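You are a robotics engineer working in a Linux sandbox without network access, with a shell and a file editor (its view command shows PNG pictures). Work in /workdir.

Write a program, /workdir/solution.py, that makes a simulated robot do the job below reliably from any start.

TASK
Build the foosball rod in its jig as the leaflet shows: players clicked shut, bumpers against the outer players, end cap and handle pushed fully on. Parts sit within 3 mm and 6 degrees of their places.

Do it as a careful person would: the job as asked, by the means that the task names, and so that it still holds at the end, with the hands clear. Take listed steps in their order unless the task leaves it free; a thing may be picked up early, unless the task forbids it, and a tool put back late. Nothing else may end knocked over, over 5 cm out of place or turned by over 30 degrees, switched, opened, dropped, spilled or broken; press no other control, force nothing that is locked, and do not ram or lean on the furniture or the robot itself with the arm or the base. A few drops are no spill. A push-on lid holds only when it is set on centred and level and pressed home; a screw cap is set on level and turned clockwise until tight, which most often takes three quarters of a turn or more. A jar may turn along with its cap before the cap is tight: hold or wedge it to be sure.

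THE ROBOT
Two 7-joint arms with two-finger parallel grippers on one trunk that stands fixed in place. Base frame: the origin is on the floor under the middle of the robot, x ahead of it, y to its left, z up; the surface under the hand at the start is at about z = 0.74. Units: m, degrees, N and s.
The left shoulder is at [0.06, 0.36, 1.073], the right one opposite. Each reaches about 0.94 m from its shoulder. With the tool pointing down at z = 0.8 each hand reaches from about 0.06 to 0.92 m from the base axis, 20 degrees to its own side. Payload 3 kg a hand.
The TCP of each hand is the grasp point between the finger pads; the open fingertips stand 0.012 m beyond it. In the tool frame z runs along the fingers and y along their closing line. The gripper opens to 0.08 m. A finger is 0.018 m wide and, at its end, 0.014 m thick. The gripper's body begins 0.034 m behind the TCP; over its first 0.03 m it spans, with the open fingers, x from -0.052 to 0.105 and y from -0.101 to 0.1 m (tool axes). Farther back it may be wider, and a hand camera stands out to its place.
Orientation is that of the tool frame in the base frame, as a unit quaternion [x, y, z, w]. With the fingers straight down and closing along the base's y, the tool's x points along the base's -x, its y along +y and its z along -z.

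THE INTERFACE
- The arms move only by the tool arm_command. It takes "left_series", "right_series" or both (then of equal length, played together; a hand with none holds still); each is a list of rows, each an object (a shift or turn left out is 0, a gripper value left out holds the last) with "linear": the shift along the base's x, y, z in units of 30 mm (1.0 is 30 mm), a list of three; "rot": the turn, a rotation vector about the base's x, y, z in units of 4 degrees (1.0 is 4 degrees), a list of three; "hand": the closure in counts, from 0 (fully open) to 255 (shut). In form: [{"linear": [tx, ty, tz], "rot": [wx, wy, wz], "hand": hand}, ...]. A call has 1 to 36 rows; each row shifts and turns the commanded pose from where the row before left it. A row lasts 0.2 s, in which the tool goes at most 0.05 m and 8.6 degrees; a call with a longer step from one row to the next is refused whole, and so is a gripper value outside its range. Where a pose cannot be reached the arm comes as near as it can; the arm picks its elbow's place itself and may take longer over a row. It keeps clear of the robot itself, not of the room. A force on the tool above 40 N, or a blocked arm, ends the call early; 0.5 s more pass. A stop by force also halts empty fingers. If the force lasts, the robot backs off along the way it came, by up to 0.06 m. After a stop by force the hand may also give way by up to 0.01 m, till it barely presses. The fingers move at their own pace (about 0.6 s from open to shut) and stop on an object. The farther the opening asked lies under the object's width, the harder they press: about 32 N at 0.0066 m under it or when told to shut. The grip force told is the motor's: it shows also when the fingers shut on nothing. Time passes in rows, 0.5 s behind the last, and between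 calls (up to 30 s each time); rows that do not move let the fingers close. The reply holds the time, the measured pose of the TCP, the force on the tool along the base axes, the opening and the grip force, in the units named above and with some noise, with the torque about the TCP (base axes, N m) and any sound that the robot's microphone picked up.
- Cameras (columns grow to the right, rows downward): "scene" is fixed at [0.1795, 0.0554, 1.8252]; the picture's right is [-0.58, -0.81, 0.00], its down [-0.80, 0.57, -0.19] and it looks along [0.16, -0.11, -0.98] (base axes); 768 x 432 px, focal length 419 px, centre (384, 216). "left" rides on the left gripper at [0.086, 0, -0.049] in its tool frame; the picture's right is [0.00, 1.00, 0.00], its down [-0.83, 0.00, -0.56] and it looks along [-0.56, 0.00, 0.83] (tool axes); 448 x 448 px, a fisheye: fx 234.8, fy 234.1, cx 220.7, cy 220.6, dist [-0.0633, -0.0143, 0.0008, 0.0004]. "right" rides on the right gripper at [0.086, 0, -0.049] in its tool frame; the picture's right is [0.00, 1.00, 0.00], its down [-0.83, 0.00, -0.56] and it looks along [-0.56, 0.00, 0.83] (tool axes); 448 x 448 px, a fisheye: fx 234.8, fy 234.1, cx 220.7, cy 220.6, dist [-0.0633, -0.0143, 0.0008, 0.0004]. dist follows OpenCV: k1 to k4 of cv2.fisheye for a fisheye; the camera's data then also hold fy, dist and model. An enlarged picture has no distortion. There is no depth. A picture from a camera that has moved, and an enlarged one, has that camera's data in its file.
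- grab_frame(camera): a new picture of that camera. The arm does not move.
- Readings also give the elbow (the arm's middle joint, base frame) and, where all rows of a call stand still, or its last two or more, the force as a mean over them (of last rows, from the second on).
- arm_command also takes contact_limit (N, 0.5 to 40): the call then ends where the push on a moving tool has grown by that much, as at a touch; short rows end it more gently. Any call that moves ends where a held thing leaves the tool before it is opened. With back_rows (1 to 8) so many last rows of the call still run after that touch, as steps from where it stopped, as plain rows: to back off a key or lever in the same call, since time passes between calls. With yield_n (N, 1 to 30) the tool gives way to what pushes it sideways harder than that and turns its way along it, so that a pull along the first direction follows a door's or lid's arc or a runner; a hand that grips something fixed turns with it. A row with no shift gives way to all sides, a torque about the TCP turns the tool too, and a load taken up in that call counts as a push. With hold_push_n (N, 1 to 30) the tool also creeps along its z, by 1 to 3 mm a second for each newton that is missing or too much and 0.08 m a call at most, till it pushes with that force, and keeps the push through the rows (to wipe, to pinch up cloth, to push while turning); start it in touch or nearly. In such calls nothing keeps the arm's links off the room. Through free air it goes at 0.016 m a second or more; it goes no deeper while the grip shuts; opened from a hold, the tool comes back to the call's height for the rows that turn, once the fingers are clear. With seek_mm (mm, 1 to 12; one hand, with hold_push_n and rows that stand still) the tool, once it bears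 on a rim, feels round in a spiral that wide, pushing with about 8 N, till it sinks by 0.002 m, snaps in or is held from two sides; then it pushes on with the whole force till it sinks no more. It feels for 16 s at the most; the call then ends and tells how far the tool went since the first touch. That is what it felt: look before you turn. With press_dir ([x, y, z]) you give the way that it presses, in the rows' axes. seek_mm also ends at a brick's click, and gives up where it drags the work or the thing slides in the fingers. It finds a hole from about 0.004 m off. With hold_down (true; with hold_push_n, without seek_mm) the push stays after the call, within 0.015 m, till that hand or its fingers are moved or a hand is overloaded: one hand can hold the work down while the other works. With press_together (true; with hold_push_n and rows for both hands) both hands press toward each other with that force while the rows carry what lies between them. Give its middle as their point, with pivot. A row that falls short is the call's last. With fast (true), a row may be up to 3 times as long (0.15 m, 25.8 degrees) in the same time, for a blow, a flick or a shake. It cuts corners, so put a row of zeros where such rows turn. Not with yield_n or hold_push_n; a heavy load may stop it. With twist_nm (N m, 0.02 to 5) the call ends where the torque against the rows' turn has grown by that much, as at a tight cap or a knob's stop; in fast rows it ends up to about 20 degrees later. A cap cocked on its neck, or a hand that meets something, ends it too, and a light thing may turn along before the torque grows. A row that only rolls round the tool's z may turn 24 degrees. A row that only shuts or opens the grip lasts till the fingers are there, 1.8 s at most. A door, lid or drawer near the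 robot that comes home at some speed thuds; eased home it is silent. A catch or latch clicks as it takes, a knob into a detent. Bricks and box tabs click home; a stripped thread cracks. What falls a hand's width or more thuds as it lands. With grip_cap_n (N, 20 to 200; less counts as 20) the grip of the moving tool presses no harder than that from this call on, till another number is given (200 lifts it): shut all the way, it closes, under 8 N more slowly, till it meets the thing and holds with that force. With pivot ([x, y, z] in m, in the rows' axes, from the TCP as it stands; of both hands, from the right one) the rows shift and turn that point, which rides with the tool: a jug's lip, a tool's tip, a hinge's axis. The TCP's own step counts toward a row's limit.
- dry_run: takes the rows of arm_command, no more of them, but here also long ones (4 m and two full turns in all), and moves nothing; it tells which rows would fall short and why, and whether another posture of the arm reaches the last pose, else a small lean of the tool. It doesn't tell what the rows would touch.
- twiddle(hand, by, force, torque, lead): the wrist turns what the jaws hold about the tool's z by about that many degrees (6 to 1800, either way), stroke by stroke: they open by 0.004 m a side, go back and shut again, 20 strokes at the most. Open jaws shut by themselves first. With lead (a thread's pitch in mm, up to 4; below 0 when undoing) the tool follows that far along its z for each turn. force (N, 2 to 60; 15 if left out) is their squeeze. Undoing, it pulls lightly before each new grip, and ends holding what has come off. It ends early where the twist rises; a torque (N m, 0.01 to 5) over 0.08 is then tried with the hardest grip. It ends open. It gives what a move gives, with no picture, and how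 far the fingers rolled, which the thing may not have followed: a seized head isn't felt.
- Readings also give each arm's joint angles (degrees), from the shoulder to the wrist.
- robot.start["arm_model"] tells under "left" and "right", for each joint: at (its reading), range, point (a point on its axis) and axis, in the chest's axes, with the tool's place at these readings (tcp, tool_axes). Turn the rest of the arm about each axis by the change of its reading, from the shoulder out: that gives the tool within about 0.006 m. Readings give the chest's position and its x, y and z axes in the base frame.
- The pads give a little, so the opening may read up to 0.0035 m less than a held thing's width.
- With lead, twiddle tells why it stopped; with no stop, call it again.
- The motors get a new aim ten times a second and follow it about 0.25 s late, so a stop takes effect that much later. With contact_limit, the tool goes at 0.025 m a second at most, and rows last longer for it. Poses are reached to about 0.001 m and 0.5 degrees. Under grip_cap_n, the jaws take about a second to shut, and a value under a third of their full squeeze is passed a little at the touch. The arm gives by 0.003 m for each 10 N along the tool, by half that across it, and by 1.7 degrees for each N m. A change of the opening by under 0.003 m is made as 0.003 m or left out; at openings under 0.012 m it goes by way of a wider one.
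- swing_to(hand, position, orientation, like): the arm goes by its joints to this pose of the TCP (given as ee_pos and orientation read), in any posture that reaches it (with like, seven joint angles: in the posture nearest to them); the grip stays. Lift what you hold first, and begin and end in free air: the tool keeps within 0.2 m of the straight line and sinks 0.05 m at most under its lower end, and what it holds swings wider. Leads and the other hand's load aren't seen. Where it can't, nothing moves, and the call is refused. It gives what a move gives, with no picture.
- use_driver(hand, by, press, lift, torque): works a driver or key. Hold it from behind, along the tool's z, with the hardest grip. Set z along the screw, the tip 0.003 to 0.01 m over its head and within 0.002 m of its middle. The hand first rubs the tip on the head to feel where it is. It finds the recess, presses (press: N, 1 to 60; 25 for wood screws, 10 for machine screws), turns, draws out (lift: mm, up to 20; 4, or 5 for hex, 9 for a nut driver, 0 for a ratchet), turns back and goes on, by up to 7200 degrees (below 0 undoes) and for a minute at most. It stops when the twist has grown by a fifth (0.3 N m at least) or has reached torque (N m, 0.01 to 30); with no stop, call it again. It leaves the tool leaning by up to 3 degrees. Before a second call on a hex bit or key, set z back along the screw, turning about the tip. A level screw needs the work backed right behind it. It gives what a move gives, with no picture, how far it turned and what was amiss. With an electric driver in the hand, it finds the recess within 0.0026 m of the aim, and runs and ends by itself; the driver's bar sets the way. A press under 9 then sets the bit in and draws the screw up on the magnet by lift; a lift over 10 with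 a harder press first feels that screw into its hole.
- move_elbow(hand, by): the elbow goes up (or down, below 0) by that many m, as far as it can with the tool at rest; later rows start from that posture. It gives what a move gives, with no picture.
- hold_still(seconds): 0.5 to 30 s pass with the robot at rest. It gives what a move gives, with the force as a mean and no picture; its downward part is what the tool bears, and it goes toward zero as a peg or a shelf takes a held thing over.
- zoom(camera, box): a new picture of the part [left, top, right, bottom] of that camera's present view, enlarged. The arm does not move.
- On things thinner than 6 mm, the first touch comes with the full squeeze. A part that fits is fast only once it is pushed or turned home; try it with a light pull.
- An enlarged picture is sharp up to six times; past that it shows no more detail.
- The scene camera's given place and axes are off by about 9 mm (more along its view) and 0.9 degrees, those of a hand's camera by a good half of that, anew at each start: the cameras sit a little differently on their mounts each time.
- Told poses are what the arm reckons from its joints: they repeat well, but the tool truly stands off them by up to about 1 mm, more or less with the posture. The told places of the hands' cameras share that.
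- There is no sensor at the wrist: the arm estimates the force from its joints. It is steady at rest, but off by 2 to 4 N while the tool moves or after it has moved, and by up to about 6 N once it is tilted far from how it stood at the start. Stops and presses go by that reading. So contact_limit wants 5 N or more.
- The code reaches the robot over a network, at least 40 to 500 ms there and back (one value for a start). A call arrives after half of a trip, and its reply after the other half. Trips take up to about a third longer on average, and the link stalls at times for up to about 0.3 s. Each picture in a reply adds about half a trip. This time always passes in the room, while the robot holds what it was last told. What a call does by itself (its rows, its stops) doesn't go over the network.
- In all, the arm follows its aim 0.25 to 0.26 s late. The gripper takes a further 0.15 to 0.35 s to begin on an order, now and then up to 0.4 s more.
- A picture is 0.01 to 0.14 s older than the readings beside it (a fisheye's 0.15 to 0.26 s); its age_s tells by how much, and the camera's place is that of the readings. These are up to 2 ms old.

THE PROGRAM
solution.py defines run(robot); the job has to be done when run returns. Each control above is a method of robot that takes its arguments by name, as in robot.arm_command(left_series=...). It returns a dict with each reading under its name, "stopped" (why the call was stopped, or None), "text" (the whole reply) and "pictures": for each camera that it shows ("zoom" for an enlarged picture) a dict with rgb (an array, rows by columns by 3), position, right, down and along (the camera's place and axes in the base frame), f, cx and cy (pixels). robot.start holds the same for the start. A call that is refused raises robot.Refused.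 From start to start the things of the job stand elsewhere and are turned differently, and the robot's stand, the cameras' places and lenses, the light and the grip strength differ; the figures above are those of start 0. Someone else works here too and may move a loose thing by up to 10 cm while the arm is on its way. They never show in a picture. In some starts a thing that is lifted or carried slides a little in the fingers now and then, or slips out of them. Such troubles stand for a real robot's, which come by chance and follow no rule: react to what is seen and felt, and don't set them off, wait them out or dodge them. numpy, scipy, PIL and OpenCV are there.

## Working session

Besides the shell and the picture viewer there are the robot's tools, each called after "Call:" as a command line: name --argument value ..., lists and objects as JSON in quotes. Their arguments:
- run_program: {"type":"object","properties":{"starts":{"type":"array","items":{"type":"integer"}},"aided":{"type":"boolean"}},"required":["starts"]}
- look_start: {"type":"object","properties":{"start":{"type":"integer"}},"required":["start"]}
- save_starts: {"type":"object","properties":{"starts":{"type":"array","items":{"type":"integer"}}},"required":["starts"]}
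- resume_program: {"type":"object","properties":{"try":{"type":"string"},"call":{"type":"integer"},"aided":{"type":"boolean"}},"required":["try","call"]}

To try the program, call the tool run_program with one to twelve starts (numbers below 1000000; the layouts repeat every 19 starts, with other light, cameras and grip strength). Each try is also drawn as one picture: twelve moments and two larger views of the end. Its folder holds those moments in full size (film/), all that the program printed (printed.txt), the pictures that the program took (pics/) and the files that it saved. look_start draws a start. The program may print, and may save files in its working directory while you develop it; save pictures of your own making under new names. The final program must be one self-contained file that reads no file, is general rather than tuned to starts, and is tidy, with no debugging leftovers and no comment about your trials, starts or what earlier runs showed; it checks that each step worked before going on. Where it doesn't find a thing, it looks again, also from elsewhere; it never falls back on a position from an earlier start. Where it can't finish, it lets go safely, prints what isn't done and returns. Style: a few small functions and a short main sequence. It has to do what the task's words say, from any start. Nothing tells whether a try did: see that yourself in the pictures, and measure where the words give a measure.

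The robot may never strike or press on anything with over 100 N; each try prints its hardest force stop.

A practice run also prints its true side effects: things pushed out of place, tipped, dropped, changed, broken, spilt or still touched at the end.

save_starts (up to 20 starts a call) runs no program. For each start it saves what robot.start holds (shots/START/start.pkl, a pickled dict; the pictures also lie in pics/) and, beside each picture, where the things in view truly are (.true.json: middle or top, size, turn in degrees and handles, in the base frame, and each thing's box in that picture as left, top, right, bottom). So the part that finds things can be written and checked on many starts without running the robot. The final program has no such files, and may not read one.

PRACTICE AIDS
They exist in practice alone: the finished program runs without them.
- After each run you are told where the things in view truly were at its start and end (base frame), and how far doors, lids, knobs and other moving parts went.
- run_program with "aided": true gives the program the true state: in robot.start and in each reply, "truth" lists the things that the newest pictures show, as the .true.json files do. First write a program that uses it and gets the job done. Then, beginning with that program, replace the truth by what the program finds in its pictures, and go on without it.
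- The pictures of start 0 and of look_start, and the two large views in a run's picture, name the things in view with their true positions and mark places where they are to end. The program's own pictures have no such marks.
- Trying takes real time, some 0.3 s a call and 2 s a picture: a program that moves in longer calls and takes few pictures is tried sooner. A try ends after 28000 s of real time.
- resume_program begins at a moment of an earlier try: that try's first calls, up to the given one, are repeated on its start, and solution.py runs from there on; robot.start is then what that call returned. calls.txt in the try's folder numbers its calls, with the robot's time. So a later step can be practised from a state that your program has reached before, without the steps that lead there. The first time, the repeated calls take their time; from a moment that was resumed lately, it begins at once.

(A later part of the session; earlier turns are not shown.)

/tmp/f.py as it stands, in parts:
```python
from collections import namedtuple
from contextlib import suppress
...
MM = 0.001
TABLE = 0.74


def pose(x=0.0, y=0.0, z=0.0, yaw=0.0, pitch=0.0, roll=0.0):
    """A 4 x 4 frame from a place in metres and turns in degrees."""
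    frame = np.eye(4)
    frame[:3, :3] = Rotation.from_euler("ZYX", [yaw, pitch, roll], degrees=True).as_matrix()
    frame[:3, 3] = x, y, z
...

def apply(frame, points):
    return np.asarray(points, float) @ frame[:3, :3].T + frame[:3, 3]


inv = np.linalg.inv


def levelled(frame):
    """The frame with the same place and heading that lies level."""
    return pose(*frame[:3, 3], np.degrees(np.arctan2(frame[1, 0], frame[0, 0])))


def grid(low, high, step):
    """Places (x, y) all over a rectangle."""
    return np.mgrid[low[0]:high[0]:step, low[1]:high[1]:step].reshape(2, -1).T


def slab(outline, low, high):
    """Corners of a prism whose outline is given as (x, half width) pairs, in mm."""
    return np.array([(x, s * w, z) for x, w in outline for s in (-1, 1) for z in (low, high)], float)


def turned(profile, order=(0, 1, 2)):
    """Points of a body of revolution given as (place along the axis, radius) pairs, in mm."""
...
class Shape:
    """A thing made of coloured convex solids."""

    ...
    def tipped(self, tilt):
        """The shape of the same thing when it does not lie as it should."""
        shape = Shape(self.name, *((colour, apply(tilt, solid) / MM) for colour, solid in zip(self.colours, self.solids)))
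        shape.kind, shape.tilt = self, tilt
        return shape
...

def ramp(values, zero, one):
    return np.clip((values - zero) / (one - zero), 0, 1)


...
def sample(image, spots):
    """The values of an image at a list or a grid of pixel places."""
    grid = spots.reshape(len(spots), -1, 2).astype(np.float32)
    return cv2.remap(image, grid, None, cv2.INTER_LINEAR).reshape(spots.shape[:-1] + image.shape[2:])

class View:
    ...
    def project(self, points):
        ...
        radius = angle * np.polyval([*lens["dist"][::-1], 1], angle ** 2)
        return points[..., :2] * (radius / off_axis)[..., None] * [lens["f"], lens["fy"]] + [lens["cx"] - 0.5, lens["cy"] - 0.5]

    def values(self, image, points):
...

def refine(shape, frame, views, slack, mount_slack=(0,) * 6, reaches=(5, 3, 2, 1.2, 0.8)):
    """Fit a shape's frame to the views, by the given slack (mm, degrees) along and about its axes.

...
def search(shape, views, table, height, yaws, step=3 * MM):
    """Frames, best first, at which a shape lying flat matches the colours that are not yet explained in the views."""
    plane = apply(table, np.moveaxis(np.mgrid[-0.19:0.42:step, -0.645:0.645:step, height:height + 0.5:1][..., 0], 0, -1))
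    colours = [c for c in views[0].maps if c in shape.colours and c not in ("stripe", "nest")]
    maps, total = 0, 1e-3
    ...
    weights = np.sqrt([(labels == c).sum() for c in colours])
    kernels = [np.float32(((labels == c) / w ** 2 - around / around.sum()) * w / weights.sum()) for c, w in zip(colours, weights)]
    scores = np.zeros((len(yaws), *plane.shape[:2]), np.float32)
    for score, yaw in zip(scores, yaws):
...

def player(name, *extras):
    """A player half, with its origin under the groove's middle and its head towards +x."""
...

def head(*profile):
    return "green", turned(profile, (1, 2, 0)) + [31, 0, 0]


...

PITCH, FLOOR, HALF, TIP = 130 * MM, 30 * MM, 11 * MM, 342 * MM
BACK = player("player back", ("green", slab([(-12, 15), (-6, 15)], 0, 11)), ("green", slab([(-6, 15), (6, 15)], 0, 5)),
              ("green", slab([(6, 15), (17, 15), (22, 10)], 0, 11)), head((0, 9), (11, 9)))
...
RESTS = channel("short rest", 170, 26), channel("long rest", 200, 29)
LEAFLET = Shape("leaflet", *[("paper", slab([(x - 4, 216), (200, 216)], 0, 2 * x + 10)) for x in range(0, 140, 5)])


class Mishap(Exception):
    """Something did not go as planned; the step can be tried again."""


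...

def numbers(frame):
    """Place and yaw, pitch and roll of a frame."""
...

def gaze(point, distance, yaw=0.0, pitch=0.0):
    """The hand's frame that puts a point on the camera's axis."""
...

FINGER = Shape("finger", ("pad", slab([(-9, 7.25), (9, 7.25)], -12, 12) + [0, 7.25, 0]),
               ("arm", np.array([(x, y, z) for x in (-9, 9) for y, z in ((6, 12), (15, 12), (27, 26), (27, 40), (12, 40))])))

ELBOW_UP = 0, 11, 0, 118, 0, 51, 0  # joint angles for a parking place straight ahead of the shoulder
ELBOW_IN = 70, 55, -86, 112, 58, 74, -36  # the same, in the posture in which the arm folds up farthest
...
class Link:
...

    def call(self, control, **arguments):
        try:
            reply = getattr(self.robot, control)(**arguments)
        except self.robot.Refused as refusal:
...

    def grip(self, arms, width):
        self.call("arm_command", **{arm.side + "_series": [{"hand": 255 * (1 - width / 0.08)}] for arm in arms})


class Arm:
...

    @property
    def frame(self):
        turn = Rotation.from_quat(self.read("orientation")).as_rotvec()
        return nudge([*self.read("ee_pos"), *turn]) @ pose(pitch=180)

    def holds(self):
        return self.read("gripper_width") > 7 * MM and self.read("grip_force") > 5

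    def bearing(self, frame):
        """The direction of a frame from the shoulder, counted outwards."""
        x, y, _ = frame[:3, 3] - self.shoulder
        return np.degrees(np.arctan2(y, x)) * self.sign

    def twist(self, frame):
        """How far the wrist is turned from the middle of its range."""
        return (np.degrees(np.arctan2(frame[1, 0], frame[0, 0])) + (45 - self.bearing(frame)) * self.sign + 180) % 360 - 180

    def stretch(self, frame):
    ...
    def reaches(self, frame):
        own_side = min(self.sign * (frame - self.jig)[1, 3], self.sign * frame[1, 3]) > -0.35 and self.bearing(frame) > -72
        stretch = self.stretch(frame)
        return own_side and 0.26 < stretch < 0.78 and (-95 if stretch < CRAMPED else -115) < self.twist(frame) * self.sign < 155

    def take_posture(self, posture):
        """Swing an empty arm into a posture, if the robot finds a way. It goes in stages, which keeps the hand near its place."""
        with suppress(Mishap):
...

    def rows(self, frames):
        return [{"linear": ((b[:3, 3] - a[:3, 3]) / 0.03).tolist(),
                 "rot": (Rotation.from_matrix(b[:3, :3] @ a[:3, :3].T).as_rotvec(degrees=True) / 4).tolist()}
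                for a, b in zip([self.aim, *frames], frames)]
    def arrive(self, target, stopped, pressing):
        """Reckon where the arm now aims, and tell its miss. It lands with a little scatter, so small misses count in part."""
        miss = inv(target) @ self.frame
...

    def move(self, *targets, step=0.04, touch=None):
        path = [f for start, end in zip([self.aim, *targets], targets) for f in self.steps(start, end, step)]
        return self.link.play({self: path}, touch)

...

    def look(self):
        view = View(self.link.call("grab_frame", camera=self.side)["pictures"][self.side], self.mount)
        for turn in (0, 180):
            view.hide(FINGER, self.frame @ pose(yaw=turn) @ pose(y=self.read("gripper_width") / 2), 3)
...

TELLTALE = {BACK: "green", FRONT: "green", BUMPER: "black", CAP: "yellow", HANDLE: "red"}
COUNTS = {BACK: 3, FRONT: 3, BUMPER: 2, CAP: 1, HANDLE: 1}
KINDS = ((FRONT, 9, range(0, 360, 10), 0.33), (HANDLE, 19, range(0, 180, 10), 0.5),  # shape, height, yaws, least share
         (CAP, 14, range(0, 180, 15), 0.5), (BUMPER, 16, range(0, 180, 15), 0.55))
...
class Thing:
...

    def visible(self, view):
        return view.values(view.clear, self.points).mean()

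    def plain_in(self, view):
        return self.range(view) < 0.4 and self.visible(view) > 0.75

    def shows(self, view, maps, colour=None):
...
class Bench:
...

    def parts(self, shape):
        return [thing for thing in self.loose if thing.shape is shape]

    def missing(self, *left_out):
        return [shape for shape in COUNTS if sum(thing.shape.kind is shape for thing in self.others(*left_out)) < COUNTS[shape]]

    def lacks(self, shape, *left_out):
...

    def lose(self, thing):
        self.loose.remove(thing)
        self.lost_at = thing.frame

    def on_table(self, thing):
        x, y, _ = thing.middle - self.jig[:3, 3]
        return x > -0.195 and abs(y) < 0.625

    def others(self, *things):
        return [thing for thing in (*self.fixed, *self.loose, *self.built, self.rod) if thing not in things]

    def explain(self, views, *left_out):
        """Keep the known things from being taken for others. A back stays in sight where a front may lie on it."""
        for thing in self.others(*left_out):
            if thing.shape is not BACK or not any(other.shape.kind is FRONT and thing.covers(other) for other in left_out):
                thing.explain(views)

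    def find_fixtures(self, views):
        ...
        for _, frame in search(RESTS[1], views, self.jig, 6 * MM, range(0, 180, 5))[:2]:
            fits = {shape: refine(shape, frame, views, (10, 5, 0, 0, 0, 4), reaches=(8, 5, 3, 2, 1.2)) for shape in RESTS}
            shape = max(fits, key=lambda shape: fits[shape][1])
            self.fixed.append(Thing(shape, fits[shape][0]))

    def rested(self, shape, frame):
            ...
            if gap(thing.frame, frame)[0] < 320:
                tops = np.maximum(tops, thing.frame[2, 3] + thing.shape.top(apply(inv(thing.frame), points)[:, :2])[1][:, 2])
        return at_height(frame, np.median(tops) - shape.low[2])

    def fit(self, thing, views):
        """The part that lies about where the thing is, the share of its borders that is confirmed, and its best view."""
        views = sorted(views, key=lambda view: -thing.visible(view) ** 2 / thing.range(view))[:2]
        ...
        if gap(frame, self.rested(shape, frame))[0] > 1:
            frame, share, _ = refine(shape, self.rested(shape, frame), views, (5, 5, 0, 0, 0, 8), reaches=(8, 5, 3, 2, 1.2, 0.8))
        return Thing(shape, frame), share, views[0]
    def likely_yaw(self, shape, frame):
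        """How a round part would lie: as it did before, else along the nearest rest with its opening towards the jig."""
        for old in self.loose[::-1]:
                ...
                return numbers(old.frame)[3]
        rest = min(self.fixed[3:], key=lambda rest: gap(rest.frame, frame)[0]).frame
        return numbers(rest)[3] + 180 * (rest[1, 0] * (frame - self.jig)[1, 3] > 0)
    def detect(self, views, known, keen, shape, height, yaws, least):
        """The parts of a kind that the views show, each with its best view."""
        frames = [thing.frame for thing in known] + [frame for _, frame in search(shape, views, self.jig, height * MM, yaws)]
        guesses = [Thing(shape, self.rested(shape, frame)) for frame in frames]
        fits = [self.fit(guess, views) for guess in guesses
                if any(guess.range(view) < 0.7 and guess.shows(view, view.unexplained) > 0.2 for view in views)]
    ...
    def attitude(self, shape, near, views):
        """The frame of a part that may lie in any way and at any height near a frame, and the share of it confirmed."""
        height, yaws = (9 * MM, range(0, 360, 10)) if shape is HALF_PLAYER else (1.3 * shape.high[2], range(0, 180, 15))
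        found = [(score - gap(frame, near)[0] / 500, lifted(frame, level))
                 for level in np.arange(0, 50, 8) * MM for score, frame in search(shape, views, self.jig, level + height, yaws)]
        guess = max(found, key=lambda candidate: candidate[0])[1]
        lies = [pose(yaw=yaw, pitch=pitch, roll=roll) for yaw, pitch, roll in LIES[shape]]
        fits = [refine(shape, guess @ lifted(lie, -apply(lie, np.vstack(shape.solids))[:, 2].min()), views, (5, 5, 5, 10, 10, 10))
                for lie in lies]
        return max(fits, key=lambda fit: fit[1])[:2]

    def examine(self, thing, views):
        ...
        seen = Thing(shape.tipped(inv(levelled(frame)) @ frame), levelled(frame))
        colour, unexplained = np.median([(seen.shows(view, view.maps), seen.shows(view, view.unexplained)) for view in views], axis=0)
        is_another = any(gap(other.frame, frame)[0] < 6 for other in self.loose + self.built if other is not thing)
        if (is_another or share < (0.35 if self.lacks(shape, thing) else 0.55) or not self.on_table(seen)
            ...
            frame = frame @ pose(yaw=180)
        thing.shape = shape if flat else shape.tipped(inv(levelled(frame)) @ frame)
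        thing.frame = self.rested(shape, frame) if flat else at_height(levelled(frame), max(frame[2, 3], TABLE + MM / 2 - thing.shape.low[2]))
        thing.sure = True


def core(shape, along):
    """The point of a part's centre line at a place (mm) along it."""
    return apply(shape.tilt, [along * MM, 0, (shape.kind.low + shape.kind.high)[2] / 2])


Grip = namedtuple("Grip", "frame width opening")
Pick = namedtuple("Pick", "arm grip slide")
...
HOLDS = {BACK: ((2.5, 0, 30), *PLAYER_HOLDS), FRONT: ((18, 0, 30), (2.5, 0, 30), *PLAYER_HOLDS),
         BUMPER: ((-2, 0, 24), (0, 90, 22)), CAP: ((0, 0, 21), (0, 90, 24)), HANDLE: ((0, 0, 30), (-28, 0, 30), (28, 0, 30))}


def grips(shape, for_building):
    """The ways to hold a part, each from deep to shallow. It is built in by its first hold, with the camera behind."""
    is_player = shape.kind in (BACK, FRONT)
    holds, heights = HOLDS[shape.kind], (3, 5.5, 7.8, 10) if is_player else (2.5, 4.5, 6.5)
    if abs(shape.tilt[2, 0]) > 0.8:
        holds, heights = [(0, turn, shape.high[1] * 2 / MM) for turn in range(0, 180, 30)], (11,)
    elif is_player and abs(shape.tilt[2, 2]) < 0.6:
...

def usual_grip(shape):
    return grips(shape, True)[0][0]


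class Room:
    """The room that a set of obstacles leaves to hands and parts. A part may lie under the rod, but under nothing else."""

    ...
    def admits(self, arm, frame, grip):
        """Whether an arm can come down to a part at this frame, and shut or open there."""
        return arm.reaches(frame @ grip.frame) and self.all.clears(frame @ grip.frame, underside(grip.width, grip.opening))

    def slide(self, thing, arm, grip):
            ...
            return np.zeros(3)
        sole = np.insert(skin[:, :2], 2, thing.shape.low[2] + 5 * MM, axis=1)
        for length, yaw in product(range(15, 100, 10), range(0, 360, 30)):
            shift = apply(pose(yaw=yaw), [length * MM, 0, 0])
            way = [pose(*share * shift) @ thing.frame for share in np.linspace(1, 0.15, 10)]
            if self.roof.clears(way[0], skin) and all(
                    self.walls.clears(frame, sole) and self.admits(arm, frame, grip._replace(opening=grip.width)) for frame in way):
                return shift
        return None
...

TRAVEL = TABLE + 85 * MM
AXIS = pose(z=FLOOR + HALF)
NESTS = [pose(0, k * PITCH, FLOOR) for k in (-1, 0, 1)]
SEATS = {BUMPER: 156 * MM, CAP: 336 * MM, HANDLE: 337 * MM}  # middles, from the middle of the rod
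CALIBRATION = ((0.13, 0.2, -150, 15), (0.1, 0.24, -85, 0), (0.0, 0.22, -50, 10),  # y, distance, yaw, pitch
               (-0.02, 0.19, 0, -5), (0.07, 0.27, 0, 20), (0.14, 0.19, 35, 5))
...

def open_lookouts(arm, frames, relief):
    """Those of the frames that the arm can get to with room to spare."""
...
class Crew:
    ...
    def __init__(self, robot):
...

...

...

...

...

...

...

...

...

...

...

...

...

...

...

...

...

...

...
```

```bash
cd /workdir && python - <<'E'
exec(open('dev/sub.py').read())
# ---------------- vis
sub(V,'''from collections import namedtuple''','''"""Builds the foosball rod in its jig with both arms.

The hand cameras find each thing by fitting a model of its shape to the colour borders in their pictures. A map of the
table tells where the hands have room. Each step is checked by sight, touch or sound, and done again after a mishap.
Frames are 4 x 4 matrices in metres; shapes, slacks and margins are given in millimetres, and angles in degrees.
"""
from collections import namedtuple''')
sub(V,'''TABLE = 0.74

''','''TABLE = 0.74
inv = np.linalg.inv


# Geometry

''')
sub(V,'''def apply(frame, points):
    return np.asarray(points, float) @ frame[:3, :3].T + frame[:3, 3]


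inv = np.linalg.inv
''','''def apply(frame, points):
    """Points that are given in a frame, in the frame's parent."""
    return np.asarray(points, float) @ frame[:3, :3].T + frame[:3, 3]


def numbers(frame):
    """Place and yaw, pitch and roll of a frame."""
    return np.concatenate([frame[:3, 3], Rotation.from_matrix(frame[:3, :3]).as_euler("ZYX", degrees=True)])


def lifted(frame, by):
    return pose(z=by) @ frame


def at_height(frame, height):
    return lifted(frame, height - frame[2, 3])


def gap(one, other):
    """Distance (mm) and angle (degrees) between two frames."""
    between = inv(one) @ other
    return np.linalg.norm(between[:3, 3]) / MM, np.degrees(Rotation.from_matrix(between[:3, :3]).magnitude())
''')
s=open(A).read(); a=s.index('def numbers'); b=s.index('def gaze'); open(A,'w').write(s[:a]+s[b:])
sub(V,'''        shape = Shape(self.name, *((colour, apply(tilt, solid) / MM) for colour, solid in zip(self.colours, self.solids)))
''','''        shape = Shape(self.name, *zip(self.colours, (apply(tilt, solid) / MM for solid in self.solids)))
''')
sub(V,'''    """A thing made of coloured convex solids."""''','''    """A thing made of coloured convex solids. Those of a plain colour show by their edges alone."""''')
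sub(V,'''        return points[..., :2] * (radius / off_axis)[..., None] * [lens["f"], lens["fy"]] + [lens["cx"] - 0.5, lens["cy"] - 0.5]
''','''        centre = lens["cx"] - 0.5, lens["cy"] - 0.5
        return points[..., :2] * (radius / off_axis)[..., None] * [lens["f"], lens["fy"]] + centre
''')
sub(V,'''    plane = apply(table, np.moveaxis(np.mgrid[-0.19:0.42:step, -0.645:0.645:step, height:height + 0.5:1][..., 0], 0, -1))
''','''    xs, ys = np.mgrid[-0.19:0.42:step, -0.645:0.645:step]
    plane = apply(table, np.dstack([xs, ys, np.full_like(xs, height)]))
''')
sub(V,'''    kernels = [np.float32(((labels == c) / w ** 2 - around / around.sum()) * w / weights.sum()) for c, w in zip(colours, weights)]
''','''    kernels = [np.float32(((labels == colour) / weight ** 2 - around / around.sum()) * weight / weights.sum())
               for colour, weight in zip(colours, weights)]
''')
sub(V,'''def ramp(values, zero, one):
''','''def ramp(values, zero, one):
    """A soft threshold."""
''')
sub(V,'''    grid = spots.reshape(len(spots), -1, 2).astype(np.float32)
    return cv2.remap(image, grid, None,''','''    table = spots.reshape(len(spots), -1, 2).astype(np.float32)
    return cv2.remap(image, table, None,''')
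sub(V,'''def head(*profile):
''','''def head(*profile):
    """A player half's head, from (height, radius) pairs."""
''')
# move the models in front of the vision code
s=open(V).read(); a=s.index('def ramp'); b=s.index('def player('); c=s.index('def slab(')
models=s[b:].rstrip('\n')+'\n'
s=s[:c]+'# Models of the things\n\n'+s[c:a]+models+'\n\n# Vision\n\n'+s[a:b].rstrip('\n')+'\n'
open(V,'w').write(s)
sub(V,'''PITCH, FLOOR, HALF, TIP = 130 * MM, 30 * MM, 11 * MM, 342 * MM
''','''PITCH = 130 * MM  # from nest to nest
FLOOR = 30 * MM  # of a nest, above the table
HALF = 11 * MM  # thickness of a player half
TIP = 342 * MM  # from the rod's middle to its ends
''')
# ---------------- arm
s=open(A).read(); a=s.index('FINGER = '); b=s.index('ELBOW_UP =')
open(A,'w').write(s[:a]+s[b:])
sub(V,'''LEAFLET = Shape''','''FINGER = Shape("finger", ("pad", slab([(-9, 7.25), (9, 7.25)], -12, 12) + [0, 7.25, 0]),
               ("arm", np.array([(x, y, z) for y, z in ((6, 12), (15, 12), (27, 26), (27, 40), (12, 40))
                                 for x in (-9, 9)])))
LEAFLET = Shape''')
sub(A,'''

class Mishap(Exception):''','''

# The arms

class Mishap(Exception):''')
sub(A,'''        own_side = min(self.sign * (frame - self.jig)[1, 3], self.sign * frame[1, 3]) > -0.35 and self.bearing(frame) > -72
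        stretch = self.stretch(frame)
        return own_side and 0.26 < stretch < 0.78 and (-95 if stretch < CRAMPED else -115) < self.twist(frame) * self.sign < 155
''','''        """Whether the hand can get to a frame without crowding the other arm."""
        across = max(-self.sign * (frame - self.jig)[1, 3], -self.sign * frame[1, 3])
        stretch, twist = self.stretch(frame), self.twist(frame) * self.sign
        return (across < 0.35 and self.bearing(frame) > -72 and 0.26 < stretch < 0.78
                and (-95 if stretch < CRAMPED else -115) < twist < 155)
''')
sub(A,'''        return (np.degrees(np.arctan2(frame[1, 0], frame[0, 0])) + (45 - self.bearing(frame)) * self.sign + 180) % 360 - 180
''','''        heading = np.degrees(np.arctan2(frame[1, 0], frame[0, 0]))
        return (heading + (45 - self.bearing(frame)) * self.sign + 180) % 360 - 180
''')
sub(A,'''"""Swing an empty arm into a posture, if the robot finds a way. It goes in stages, which keeps the hand near its place."""''','''"""Swing an empty arm into a posture, if there is a way. Going in stages keeps the hand near its place."""''')
sub(A,'''"""Reckon where the arm now aims, and tell its miss. It lands with a little scatter, so small misses count in part."""''','''"""Reckon where the arm now aims, and tell its miss. Small misses are mostly scatter, and count in part."""''')
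sub(A,'''    def call(self, control, **arguments):
''','''    def call(self, control, **arguments):
        """Use one of the robot's controls. A refusal counts as a mishap."""
''')
sub(A,'''    def grip(self, arms, width):
''','''    def grip(self, arms, width):
        """Open or shut the fingers of some arms to a width."""
''')
sub(A,'''    def holds(self):
''','''    def holds(self):
        """Whether the fingers press on something."""
''')
sub(A,'''    def rows(self, frames):
''','''    def rows(self, frames):
        """The rows of a command that leads the hand through frames."""
''')
sub(A,'''    def move(self, *targets, step=0.04, touch=None):
''','''    def move(self, *targets, step=0.04, touch=None):
        """Go straight from frame to frame. Tells whether a touch of that force (N) held the hand back."""
''')
sub(A,'''    def look(self):
''','''    def look(self):
        """Take a picture with the hand's camera, the fingers left out."""
''')
# ---------------- bench
sub(B,'''

TELLTALE =''','''

# The map of the table

FRONT_EDGE, SIDE_EDGE = -0.195, 0.625  # the table's edges, from the jig that is fixed to it
TELLTALE =''')
sub(B,'''    def visible(self, view):
''','''    def visible(self, view):
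        """The share of the thing that nothing hides in a view."""
''')
sub(B,'''    def plain_in(self, view):
''','''    def plain_in(self, view):
        """Whether a view shows the thing's place near and whole."""
''')
sub(B,'''    def parts(self, shape):
        return [thing for thing in self.loose if thing.shape is shape]

    def missing(self, *left_out):
        return [shape for shape in COUNTS if sum(thing.shape.kind is shape for thing in self.others(*left_out)) < COUNTS[shape]]
''','''    @property
    def rests(self):
        return [thing for thing in self.fixed if thing.shape in RESTS]

    def parts(self, shape):
        return [thing for thing in self.loose if thing.shape is shape]

    def missing(self, *left_out):
        """The kinds of which the map has too few."""
        kinds = [thing.shape.kind for thing in self.others(*left_out)]
        return [shape for shape, count in COUNTS.items() if kinds.count(shape) < count]
''')
sub(B,'''    def lose(self, thing):
''','''    def lose(self, thing):
        """Take a part that is no longer in its place off the map."""
''')
sub(B,'return x > -0.195 and abs(y) < 0.625','return x > FRONT_EDGE and abs(y) < SIDE_EDGE')
sub(B,'''    def others(self, *things):
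''','''    def others(self, *things):
        """All that is on the map but these things."""
''')
sub(B,'''        for thing in self.others(*left_out):
            if thing.shape is not BACK or not any(other.shape.kind is FRONT and thing.covers(other) for other in left_out):
''','''        fronts = [thing for thing in left_out if thing.shape.kind is FRONT]
        for thing in self.others(*left_out):
            if thing.shape is not BACK or not any(map(thing.covers, fronts)):
''')
sub(B,'''            fits = {shape: refine(shape, frame, views, (10, 5, 0, 0, 0, 4), reaches=(8, 5, 3, 2, 1.2)) for shape in RESTS}
            shape = max(fits, key=lambda shape: fits[shape][1])
            self.fixed.append(Thing(shape, fits[shape][0]))
''','''            fits = [(shape, *refine(shape, frame, views, (10, 5, 0, 0, 0, 4), reaches=WIDE[:-1])) for shape in RESTS]
            shape, frame, _, _ = max(fits, key=lambda fit: fit[2])
            self.fixed.append(Thing(shape, frame))
''')
sub(V,'''def refine(shape, frame, views, slack, mount_slack=(0,) * 6, reaches=(5, 3, 2, 1.2, 0.8)):
''','''def refine(shape, frame, views, slack, mount_slack=(0,) * 6, reaches=USUAL):
''')
sub(V,'''# Vision

''','''# Vision

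WIDE = 8, 5, 3, 2, 1.2, 0.8  # how far (mm) a fit looks for borders, round by round
USUAL, NARROW = WIDE[1:], WIDE[2:]


''')
sub(B,'''                tops = np.maximum(tops, thing.frame[2, 3] + thing.shape.top(apply(inv(thing.frame), points)[:, :2])[1][:, 2])
''','''                _, surface = thing.shape.top(apply(inv(thing.frame), points)[:, :2])
                tops = np.maximum(tops, thing.frame[2, 3] + surface[:, 2])
''')
sub(B,'''"""The part that lies about where the thing is, the share of its borders that is confirmed, and its best view."""''','''"""The part that lies about where the thing is, the share of it that is confirmed, and its best view."""''')
sub(B,'reaches=(8, 5, 3, 2, 1.2, 0.8))','reaches=WIDE)')
sub(B,'''"""How a round part would lie: as it did before, else along the nearest rest with its opening towards the jig."""''','''"""How a round part would lie: as before, else along the nearest rest with its opening towards the jig."""''')
sub(B,'min(self.fixed[3:], key','min(self.rests, key')
sub(B,'''        frames = [thing.frame for thing in known] + [frame for _, frame in search(shape, views, self.jig, height * MM, yaws)]
''','''        frames = [thing.frame for thing in known]
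        frames += [frame for _, frame in search(shape, views, self.jig, height * MM, yaws)]
''')
sub(B,'''        """The frame of a part that may lie in any way and at any height near a frame, and the share of it confirmed."""
        height, yaws = (9 * MM, range(0, 360, 10)) if shape is HALF_PLAYER else (1.3 * shape.high[2], range(0, 180, 15))
        found = [(score - gap(frame, near)[0] / 500, lifted(frame, level))
                 for level in np.arange(0, 50, 8) * MM for score, frame in search(shape, views, self.jig, level + height, yaws)]
        guess = max(found, key=lambda candidate: candidate[0])[1]
        lies = [pose(yaw=yaw, pitch=pitch, roll=roll) for yaw, pitch, roll in LIES[shape]]
        fits = [refine(shape, guess @ lifted(lie, -apply(lie, np.vstack(shape.solids))[:, 2].min()), views, (5, 5, 5, 10, 10, 10))
                for lie in lies]
''','''        """The frame of a part that may lie in any way and at any height near a frame, and the share of it confirmed."""
        height, yaws = (9 * MM, range(0, 360, 10)) if shape is HALF_PLAYER else (1.3 * shape.high[2], range(0, 180, 15))
        found = [(score - gap(frame, near)[0] / 500, lifted(frame, level)) for level in np.arange(0, 50, 8) * MM
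                 for score, frame in search(shape, views, self.jig, level + height, yaws)]
        guess = max(found, key=lambda candidate: candidate[0])[1]
        lies = [pose(0, 0, 0, *turns) for turns in LIES[shape]]
        guesses = [guess @ lifted(lie, -apply(lie, np.vstack(shape.solids))[:, 2].min()) for lie in lies]
        fits = [refine(shape, guess, views, (5, 5, 5, 10, 10, 10)) for guess in guesses]
''')
sub(B,'''        colour, unexplained = np.median([(seen.shows(view, view.maps), seen.shows(view, view.unexplained)) for view in views], axis=0)
''','''        colour = np.median([seen.shows(view, view.maps) for view in views])
        unexplained = np.median([seen.shows(view, view.unexplained) for view in views])
''')
sub(B,'''        thing.shape = shape if flat else shape.tipped(inv(levelled(frame)) @ frame)
        thing.frame = self.rested(shape, frame) if flat else at_height(levelled(frame), max(frame[2, 3], TABLE + MM / 2 - thing.shape.low[2]))
''','''        if flat:
            thing.shape, thing.frame = shape, self.rested(shape, frame)
        else:
            thing.shape = shape.tipped(inv(levelled(frame)) @ frame)
            thing.frame = at_height(levelled(frame), max(frame[2, 3], TABLE + MM / 2 - thing.shape.low[2]))
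''')
sub(B,'''def core(shape, along):
    """The point of a part's centre line at a place (mm) along it."""
    return apply(shape.tilt, [along * MM, 0, (shape.kind.low + shape.kind.high)[2] / 2])


Grip =''','''# Grips

Grip =''')
sub(B,'''         BUMPER: ((-2, 0, 24), (0, 90, 22)), CAP: ((0, 0, 21), (0, 90, 24)), HANDLE: ((0, 0, 30), (-28, 0, 30), (28, 0, 30))}

''','''         BUMPER: ((-2, 0, 24), (0, 90, 22)), CAP: ((0, 0, 21), (0, 90, 24)),
         HANDLE: ((0, 0, 30), (-28, 0, 30), (28, 0, 30))}


def core(shape, along):
    """The point of a part's centre line at a place (mm) along it."""
    return apply(shape.tilt, [along * MM, 0, (shape.kind.low + shape.kind.high)[2] / 2])

''')
sub(B,'''def usual_grip(shape):
''','''def usual_grip(shape):
    """The grip with which a part is best built in."""
''')
sub(B,'''"""The room that a set of obstacles leaves to hands and parts. A part may lie under the rod, but under nothing else."""''','''"""The room that obstacles leave to hands and parts. A part may lie under the rod, but under nothing else."""''')
sub(B,'''        return arm.reaches(frame @ grip.frame) and self.all.clears(frame @ grip.frame, underside(grip.width, grip.opening))
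''','''        hand = frame @ grip.frame
        return arm.reaches(hand) and self.all.clears(hand, underside(grip.width, grip.opening))
''')
sub(B,'''        sole = np.insert(skin[:, :2], 2, thing.shape.low[2] + 5 * MM, axis=1)
''','''        sole, shut = np.insert(skin[:, :2], 2, thing.shape.low[2] + 5 * MM, axis=1), grip._replace(opening=grip.width)
''')
sub(B,'''            if self.roof.clears(way[0], skin) and all(
                    self.walls.clears(frame, sole) and self.admits(arm, frame, grip._replace(opening=grip.width)) for frame in way):
''','''            if self.roof.clears(way[0], skin) and all(
                    self.walls.clears(frame, sole) and self.admits(arm, frame, shut) for frame in way):
''')
# ---------------- job
sub(J,'''

TRAVEL = TABLE + 85 * MM
AXIS = pose(z=FLOOR + HALF)
''','''

# Getting around and handling loose parts

TRAVEL = TABLE + 85 * MM  # the height at which the hands pass over everything
AHEAD = pose(0.42, 0, TABLE)  # the middle of the area in which the jig is looked for
AXIS = pose(z=FLOOR + HALF)  # the rod's place in the jig
''')
sub(J,'''        self.jig = pose(0.42, 0, TABLE)
''','''        self.jig = AHEAD
''')
sub(J,'search(JIG, [view], pose(0.42, 0, TABLE),','search(JIG, [view], AHEAD,')
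sub(J,'''    def park(self, arm, posture=ELBOW_UP):
''','''    def park(self, arm, posture=ELBOW_UP):
        """Get out of the other arm's way."""
''')
sub(J,'''    def view(self, arm, frame):
''','''    def view(self, arm, frame):
        """Take a picture with the hand at a frame."""
''')
sub(J,'''    def find_jig(self, arm):
''','''    def find_jig(self, arm):
        """The jig's rough frame, from the first lookout that shows it."""
''')
sub(J,'''    def lookout(self, arm, x, y, distance, yaw, pitch):
''','''    def lookout(self, arm, x, y, distance, yaw, pitch):
        """The hand's frame for looking at a place on the table, given from the jig and towards the arm's side."""
''')
sub(J,'''    def survey(self):
''','''    def survey(self):
        """Draw the map of the table from views of both hands."""
''')
sub(J,'''"""The loose parts of a kind. Looks all round while one is missing, and a little for missing parts of other kinds."""''','''"""The loose parts of a kind. Looks all round while one is missing, and a little for other missing parts."""''')
sub(J,'''        if thing not in self.bench.loose or thing.shape is not shape or slide is None or not room.admits(arm, thing.frame, grip):
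''','''        if (thing not in self.bench.loose or thing.shape is not shape or slide is None
                or not room.admits(arm, thing.frame, grip)):
''')
sub(J,'''    def lay_down(self, arm, spot):
''','''    def lay_down(self, arm, spot):
        """Lay the part in the hand at a spot, and look where it has come to lie."""
''')
sub(J,'''"""Turn a player half over by passing it to the other hand, both hands lying level. Returns how that one holds it."""''','''"""Turn a player half over by passing it from one level hand to the other. Returns how that one holds it."""''')
sub(J,'''"""Lean the hand over a free place until the part that it holds topples as it is let go. Tells whether it found one."""''','''"""Lean the hand over a free place, so that its part topples as it is let go. Tells whether there was one."""''')
s=open(J).read(); a=s.index('    def drag('); b=s.index('    def set_right(')
s=s[:a]+'''    def drag_plans(self, thing):
        """Ways to draw a part to where it can be gripped: the arm, its hand's frame on the part, and the shift."""
        tight, roomy = (Room(self.bench.others(thing), margin) for margin in (2, 10))
        points, middle = thing.points, thing.middle * [1, 1, 0]
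        sole = (points[::3] - middle) * [0.6, 0.6, 0] + middle + [0, 0, thing.frame[2, 3] + thing.shape.low[2] + 3 * MM]
        tops = [lifted(pose(*middle, yaw, pitch), points[:, 2].max() + 12 * MM)
                for yaw, pitch in ((0, 0), (-90, 0), (90, 0), (0, 20), (0, 32))]
        for length, yaw in product((0.02, 0.035, 0.06, 0.1), range(0, 360, 30)):
            way = [pose(*apply(pose(yaw=yaw), [shift, 0, 0])) for shift in np.linspace(0, length, 7)[2:]]
            moved = Thing(thing.shape, way[-1] @ thing.frame)
            if (moved.frame - self.jig)[0, 3] > -0.15 and all(tight.walls.clears(shift, sole) for shift in way):
                hands = [(arm, top, way[-1]) for top, arm in product(tops, self.arms)
                         if arm.reaches(top) and arm.reaches(way[-1] @ top)
                         and all(tight.all.clears(shift @ top, underside(-8, 0)) for shift in way)]
                if hands and any(roomy.picks(moved, self.arms, False)):
                    yield hands[0]

    def drag(self, thing):
        """Draw a part that no hand can grip away with the fingertips on top of it. Tells whether there was a way."""
        if any(rest.covers(thing) for rest in self.bench.rests) or not (plan := next(self.drag_plans(thing), None)):
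            return False
        arm, top, shift = plan
        self.park(self.other(arm))
        self.travel(arm, top)
        arm.grip(0)
        arm.move(lifted(top, 12 * MM))
        thing.frame, thing.sure = shift @ thing.frame, False
        if arm.feel(lifted(top, -10 * MM), 6):
            top = lifted(arm.frame, -2.5 * MM)
            arm.move(top, shift @ top, step=4 * MM, touch=20)
        arm.move(at_height(arm.aim, TRAVEL))
        return True

'''+s[b:]
open(J,'w').write(s)
sub(J,'''        picks = (pick for leeway in (6, 4, 2) for pick in Room(self.bench.others(thing), leeway).picks(thing, arms, False))
''','''        rooms = (Room(self.bench.others(thing), leeway) for leeway in (6, 4, 2))
        picks = (pick for room in rooms for pick in room.picks(thing, arms, False))
''')
sub(J,'[:, 0].min() > -0.195','[:, 0].min() > FRONT_EDGE')
sub(J,'''"""A frame near a part where the picking arm can lay it down and one of the builders can take it for building."""''','''"""A frame near a part where the picking arm can lay it down and one of the builders can take it."""''')
sub(J,'''            if (self.is_free(room, spot, apron) and room.admits(pick.arm, spot, pick.grip) and room.admits(builder, flat, usual_grip(kind))
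                    and min(builder.stretch(spot), pick.arm.stretch(spot)) > CRAMPED + 0.03 and not self.in_lane(Thing(thing.shape, spot))):
''','''            if (self.is_free(room, spot, apron) and room.admits(pick.arm, spot, pick.grip)
                    and room.admits(builder, flat, usual_grip(kind)) and not self.in_lane(Thing(thing.shape, spot))
                    and min(builder.stretch(spot), pick.arm.stretch(spot)) > CRAMPED + 0.03):
''')
sub(J,'''            yield from islice((Plan(thing, pick, None) for pick in picks if pick.arm.reaches(goal @ pick.grip.frame)), 2)
''','''            picks = (pick for pick in picks if pick.arm.reaches(goal @ pick.grip.frame))
            yield from (Plan(thing, pick, None) for pick in islice(picks, 2))
''')
sub(J,'''            plan = self.follow(chain(self.direct_plans(things, goal, builders), self.relay_plans(things, builders)), skip)
''','''            plans = chain(self.direct_plans(things, goal, builders), self.relay_plans(things, builders))
            plan = self.follow(plans, skip)
''')
sub(J,'f"there is no way to take a {shape.name}"','f"there is no way to take the {shape.name}"')
sub(J,'reaches=(3, 2, 1.2, 0.8))[0]','reaches=NARROW)[0]')
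sub(J,'((12, 9, 6, 4, 3), (3, 2, 1.2, 0.8))','((12, 9, 6, 4, 3), NARROW)')
sub(J,'reaches=(8, 5, 3, 2, 1.2, 0.8))','reaches=WIDE)')
sub(J,'''    def retire(self):
''','''    def retire(self):
        """Let go of everything safely, and park."""
''')
sub(J,'''def set_player(''','''# The steps of the job

def set_player(''')
sub(J,'''def build_in(crew, thing, place):
''','''def build_in(crew, thing, place):
    """Count a part as built in at a place on the jig."""
''')
sub(J,'''def lay_back(crew, nest):
''','''def lay_back(crew, nest):
    """Lay a player's back into a nest."""
''')
sub(J,'''        if not crew.follow((plan for thing in things for plan in crew.relay_plans([thing], builders(thing))), crew.setbacks // 2):
''','''        plans = (plan for thing in things for plan in crew.relay_plans([thing], builders(thing)))
        if not crew.follow(plans, crew.setbacks // 2):
''')
sub(J,'''def grip_rod(crew):
''','''def grip_rod(crew):
    """Take the rod with both hands."""
''')
sub(J,'''def lay_rod(crew):
''','''def lay_rod(crew):
    """Lay the rod into the backs' grooves, and feel that it sinks in."""
''')
sub(J,'''    return next((thing for thing in crew.bench.built if thing.shape is shape and (thing.frame - crew.jig)[1, 3] * arm.sign > 0), None)
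''','''    on_this_side = (thing for thing in crew.bench.built if (thing.frame - crew.jig)[1, 3] * arm.sign > 0)
    return next((thing for thing in on_this_side if thing.shape is shape), None)
''')
sub(J,'''    places = [Thing(shape, arm.jig @ seat(shape, arm.sign, short)) for short in np.arange(0, TIP + shape.high[0] - SEATS[shape], 2 * MM)]
''','''    places = [Thing(shape, arm.jig @ seat(shape, arm.sign, short)) for short in np.arange(0, way_on(shape), 2 * MM)]
''')
sub(J,'(TIP + shape.high[0] - SEATS[shape]) / MM','way_on(shape) / MM')
sub(J,'''def open_lookouts(''','''def way_on(shape):
    """How far a round part goes from meeting the rod's end to its seat."""
    return TIP + shape.high[0] - SEATS[shape]


def open_lookouts(''')
sub(J,'''"""Push a part from each end towards the middle with the sides of the fingers, and feel that both stop at their seats."""''','''"""Push a part in from each end with the sides of the fingers, and feel that both stop at their seats."""''')
sub(J,'''    crew.link.play({arm: [home @ pose(depths[arm] + x * MM) for x in (3, 0, -3, -8, -12)] for arm, home in homes.items()})
''','''    crew.link.play({arm: [homes[arm] @ pose(depths[arm] + x * MM) for x in (3, 0, -3, -8, -12)] for arm in homes})
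''')
sub(J,'''def fit_bumpers(crew):
''','''def fit_bumpers(crew):
    """Slide both bumpers on, up to the outer players."""
''')
sub(J,'''def fit_ends(crew):
''','''def fit_ends(crew):
    """Push the end cap and the handle on, and close up the bumpers, which the rod may have drawn along."""
''')
E
cat dev/{vis,arm,bench,job}.py > /tmp/f.py; awk 'length>120{print NR": "length": "$0}' /tmp/f.py; wc -l /tmp/f.py; ./build.sh && python dev/plan.py 2>&1 | tail -22 | cut -c1-160
```

```text
1619 /tmp/f.py
0 bacR(2) bacL(2) bacL(-57f) ->[ 60 460 -90] bacL(2) | hanR(0) ->[ 120 -400   90] capL(0) ->[-60 380 -90] bumL(-2) ->[-120  260  -90] bumR(-2) ->[ 180 -340   90
1 bacL(2) bacR(2) bacL(2) | hanR(0) ->[ 100 -400   90] bumL(-2) ->[ 80 380 -90] bumR(-2) ->[ -60 -380   90] froR(18f) ->[ -80 -460   90] froR(18) ->[ -80 -260  
2 bacR(2) bacR(2) bacL(2f) ->[-80 380   0] bacL(2) | hanR(0) ->[ 100 -340   90] capL(0) ->[120 360 -90] bumR(-2) ->[ -60 -380   90] froR(18f) ->[-140 -420   90]
3 bacR(2) bacR(2) bacL(2) | hanR(0) ->[ 120 -360   90] capL(0) ->[100 380 -90] bumL(-2) ->[140 320 -90] bumR(-2) ->[ -20 -400   90] froR(18) ->[-140   40   90] 
4 bacR(2) bacL(2) bacL(2) | hanR(0) ->[ 120 -360   90] capL(0) ->[-20 380 -90] bumL(-2) ->[-120  240  -90] bumR(-2) ->[ 180 -340   90] froR(18f) ->[-120 -500   
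5 bacR(2) bacL(2) bacR(-57) ->[-140  120   90] bacR(2) | hanR(0) ->[  60 -400   90] capL(0) ->[-20 380 -90] bumL(-2) ->[180 260 -90] bumR(-2) ->[-120 -200   90]
6 bacL(2) bacR(2) bacL(2f) ->[ 20 440 -90] bacL(2) | hanR(0) ->[ 120 -400   90] capL(0) ->[  0 400 -90] bumL(0) ->[-120  220  -90] bumR(-2) ->[ 180 -360   90] f
7 bacR(2) bacL(2) bacL(2) ->[-100  240    0] bacL(2) | hanR(0) ->[ 120 -380   90] froR(18) ->[-120 -100   90] froR(18) ->[ -80 -320    0] rod280/0 rod-280/10 fr
8 bacR(2) bacL(2) ->[-140   60  -90] bacL(2) bacL(2f) ->[  0 480 -90] bacL(2) | hanR(0) ->[ 120 -440   90] capL(0) ->[ 20 380 -90] bumL(-2) ->[-120   60  -90] b
9 bacL(2) bacR(2) bacL(2f) ->[-20 480 -90] bacL(2) | capL(0) ->[  0 440 -90] bumL(-2) ->[-120  260  -90] froR(18f) ->[ -80 -400   90] froR(18) ->[-120   40   90
10 bacR(2) bacL(2 slide25) bacL(2) | hanR(0) ->[ 100 -320   90] bumL(-2) ->[120 320 -90] bumR(-2) ->[ 100 -420   90] froR(18) ->[-120   40   90] froR(2f) ->[ -2
11 bacR(2) bacR(2) bacL(-57 slide45) ->[180 360 -90] bacL(2) | hanR(0) ->[ 100 -340   90] bumL(-2) ->[ 60 380 -90] bumR(-2) ->[ -60 -380   90] froR(18) ->[ -80 
12 bacL(2) bacR(2) bacL(2) | hanR(0) ->[  80 -460   90] capL(0) ->[100 380 -90] bumL(-2) ->[-120  240  -90] bumR(-2) ->[ 140 -420   90] froR(2f) ->[-140 -500   
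13 bacR(2) bacL(2) bacL(2) | hanR(0) ->[-100 -460   90] bumL(-2) ->[120 300 -90] froL(-40) ->[-140  200  -90] rod280/0 rod-280/0 froL(18) froR(18n) froR(18) bum
14 bacR(2) bacL(2) bacL(-57f slide85) ->[ 80 320 -90] bacL(2) | hanR(0) ->[ 120 -420   90] capL(0) ->[-80 380 -90] bumL(-2) ->[-120  260  -90] bumR(-2) ->[-120 
15 bacR(2) bacL(2) bacL(32 slide35) ->[180 420 -90] bacL(2) | hanR(0) ->[ -60 -360   90] bumL(-2) ->[-120  300  -90] bumR(-2) ->[ 180 -260   90] froR(18) ->[-14
16 bacR(2) bacL(2) bacL(-57 slide25) ->[100 340 -90] bacL(2) | hanR(0) ->[ 100 -460   90] capL(0) ->[-120  320  -90] bumL(-2) ->[-120  240  -90] bumR(-2) ->[ -4
17 bacR(2) bacR(2) bacL(2f) ->[-120  460  -90] bacL(2) | hanR(0) ->[ 120 -460   90] bumR(-2) ->[ 180 -320   90] froR(18) ->[-140 -100   90] froR(18) ->[-120 -24
18 bacR(2) bacL(2 slide95) bacL(2) | hanR(0) ->[  80 -360   90] capL(0) ->[-60 380 -90] bumL(-2) ->[-120  240  -90] bumR(-2) ->[-120 -280   90] froR(-57) ->[-12
```

```bash
cd /workdir && python - <<'E'
exec(open('dev/sub.py').read())
sub(J,'''            except Mishap as mishap:
''','''            except (Mishap, ValueError, cv2.error) as mishap:  # a fit may also break down on a poor picture
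''')
E
./build.sh
```

```text
(no output)
```

Call:
run_program --starts '[82]' --aided true

```text
start 82: the program ran to its end; ended at 906 s after 559 calls; force stops 0; side effects: none; picture: runs/068_start82/film.png
truly, at the start (base frame, m): player back middle [0.264, -0.189, 0.748], turned 135.0 degrees; player back middle [0.369, 0.103, 0.748], turned -36.0 degrees; player back middle [0.366, 0.269, 0.748], turned 7.0 degrees; steel rod middle [0.527, -0.118, 0.768], turned 0.0 degrees; rubber bumper middle [0.462, 0.082, 0.757], turned 94.0 degrees; rubber bumper middle [0.424, -0.441, 0.757], turned 12.0 degrees; end cap middle [0.457, 0.169, 0.756], turned -86.0 degrees; striped player front middle [0.304, -0.623, 0.745], turned 97.0 degrees; striped player front middle [0.622, -0.411, 0.745], turned -164.0 degrees; striped player front middle [0.299, -0.352, 0.745], turned -103.0 degrees; rod handle middle [0.446, -0.541, 0.76], turned 103.0 degrees; long parts rest middle [0.44, -0.51, 0.744], turned -78.0 degrees; short parts rest middle [0.46, 0.127, 0.744], turned -86.0 degrees; rod rest middle [0.528, -0.118, 0.754], turned -90.0 degrees; leaflet middle [0.691, -0.049, 0.873], turned -87.0 degrees
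truly, at the end (base frame, m): player back middle [0.398, -0.28, 0.778], turned -90.0 degrees; player back middle [0.398, -0.15, 0.778], turned -90.0 degrees; player back middle [0.398, -0.021, 0.778], turned -90.0 degrees; steel rod middle [0.41, -0.149, 0.781], turned 0.0 degrees; rubber bumper middle [0.411, 0.005, 0.78], turned 180.0 degrees; rubber bumper middle [0.409, -0.306, 0.78], turned 0.0 degrees; end cap middle [0.411, 0.186, 0.78], turned 0.0 degrees; striped player front middle [0.398, -0.15, 0.787], turned -90.0 degrees; striped player front middle [0.398, -0.021, 0.787], turned -90.0 degrees; striped player front middle [0.398, -0.28, 0.787], turned -90.0 degrees; rod handle middle [0.409, -0.487, 0.781], turned 180.0 degrees; long parts rest middle [0.439, -0.51, 0.744], turned -78.0 degrees; penetrating oil can middle [0.87, 0.39, 0.821], turned -80.0 degrees; pencil middle [0.85, -0.63, 0.744], turned -62.0 degrees; short parts rest middle [0.46, 0.128, 0.744], turned -87.0 degrees; bag of sugar middle [0.87, 0.75, 0.809], turned -102.0 degrees
[558] The foosball rod is built.
```

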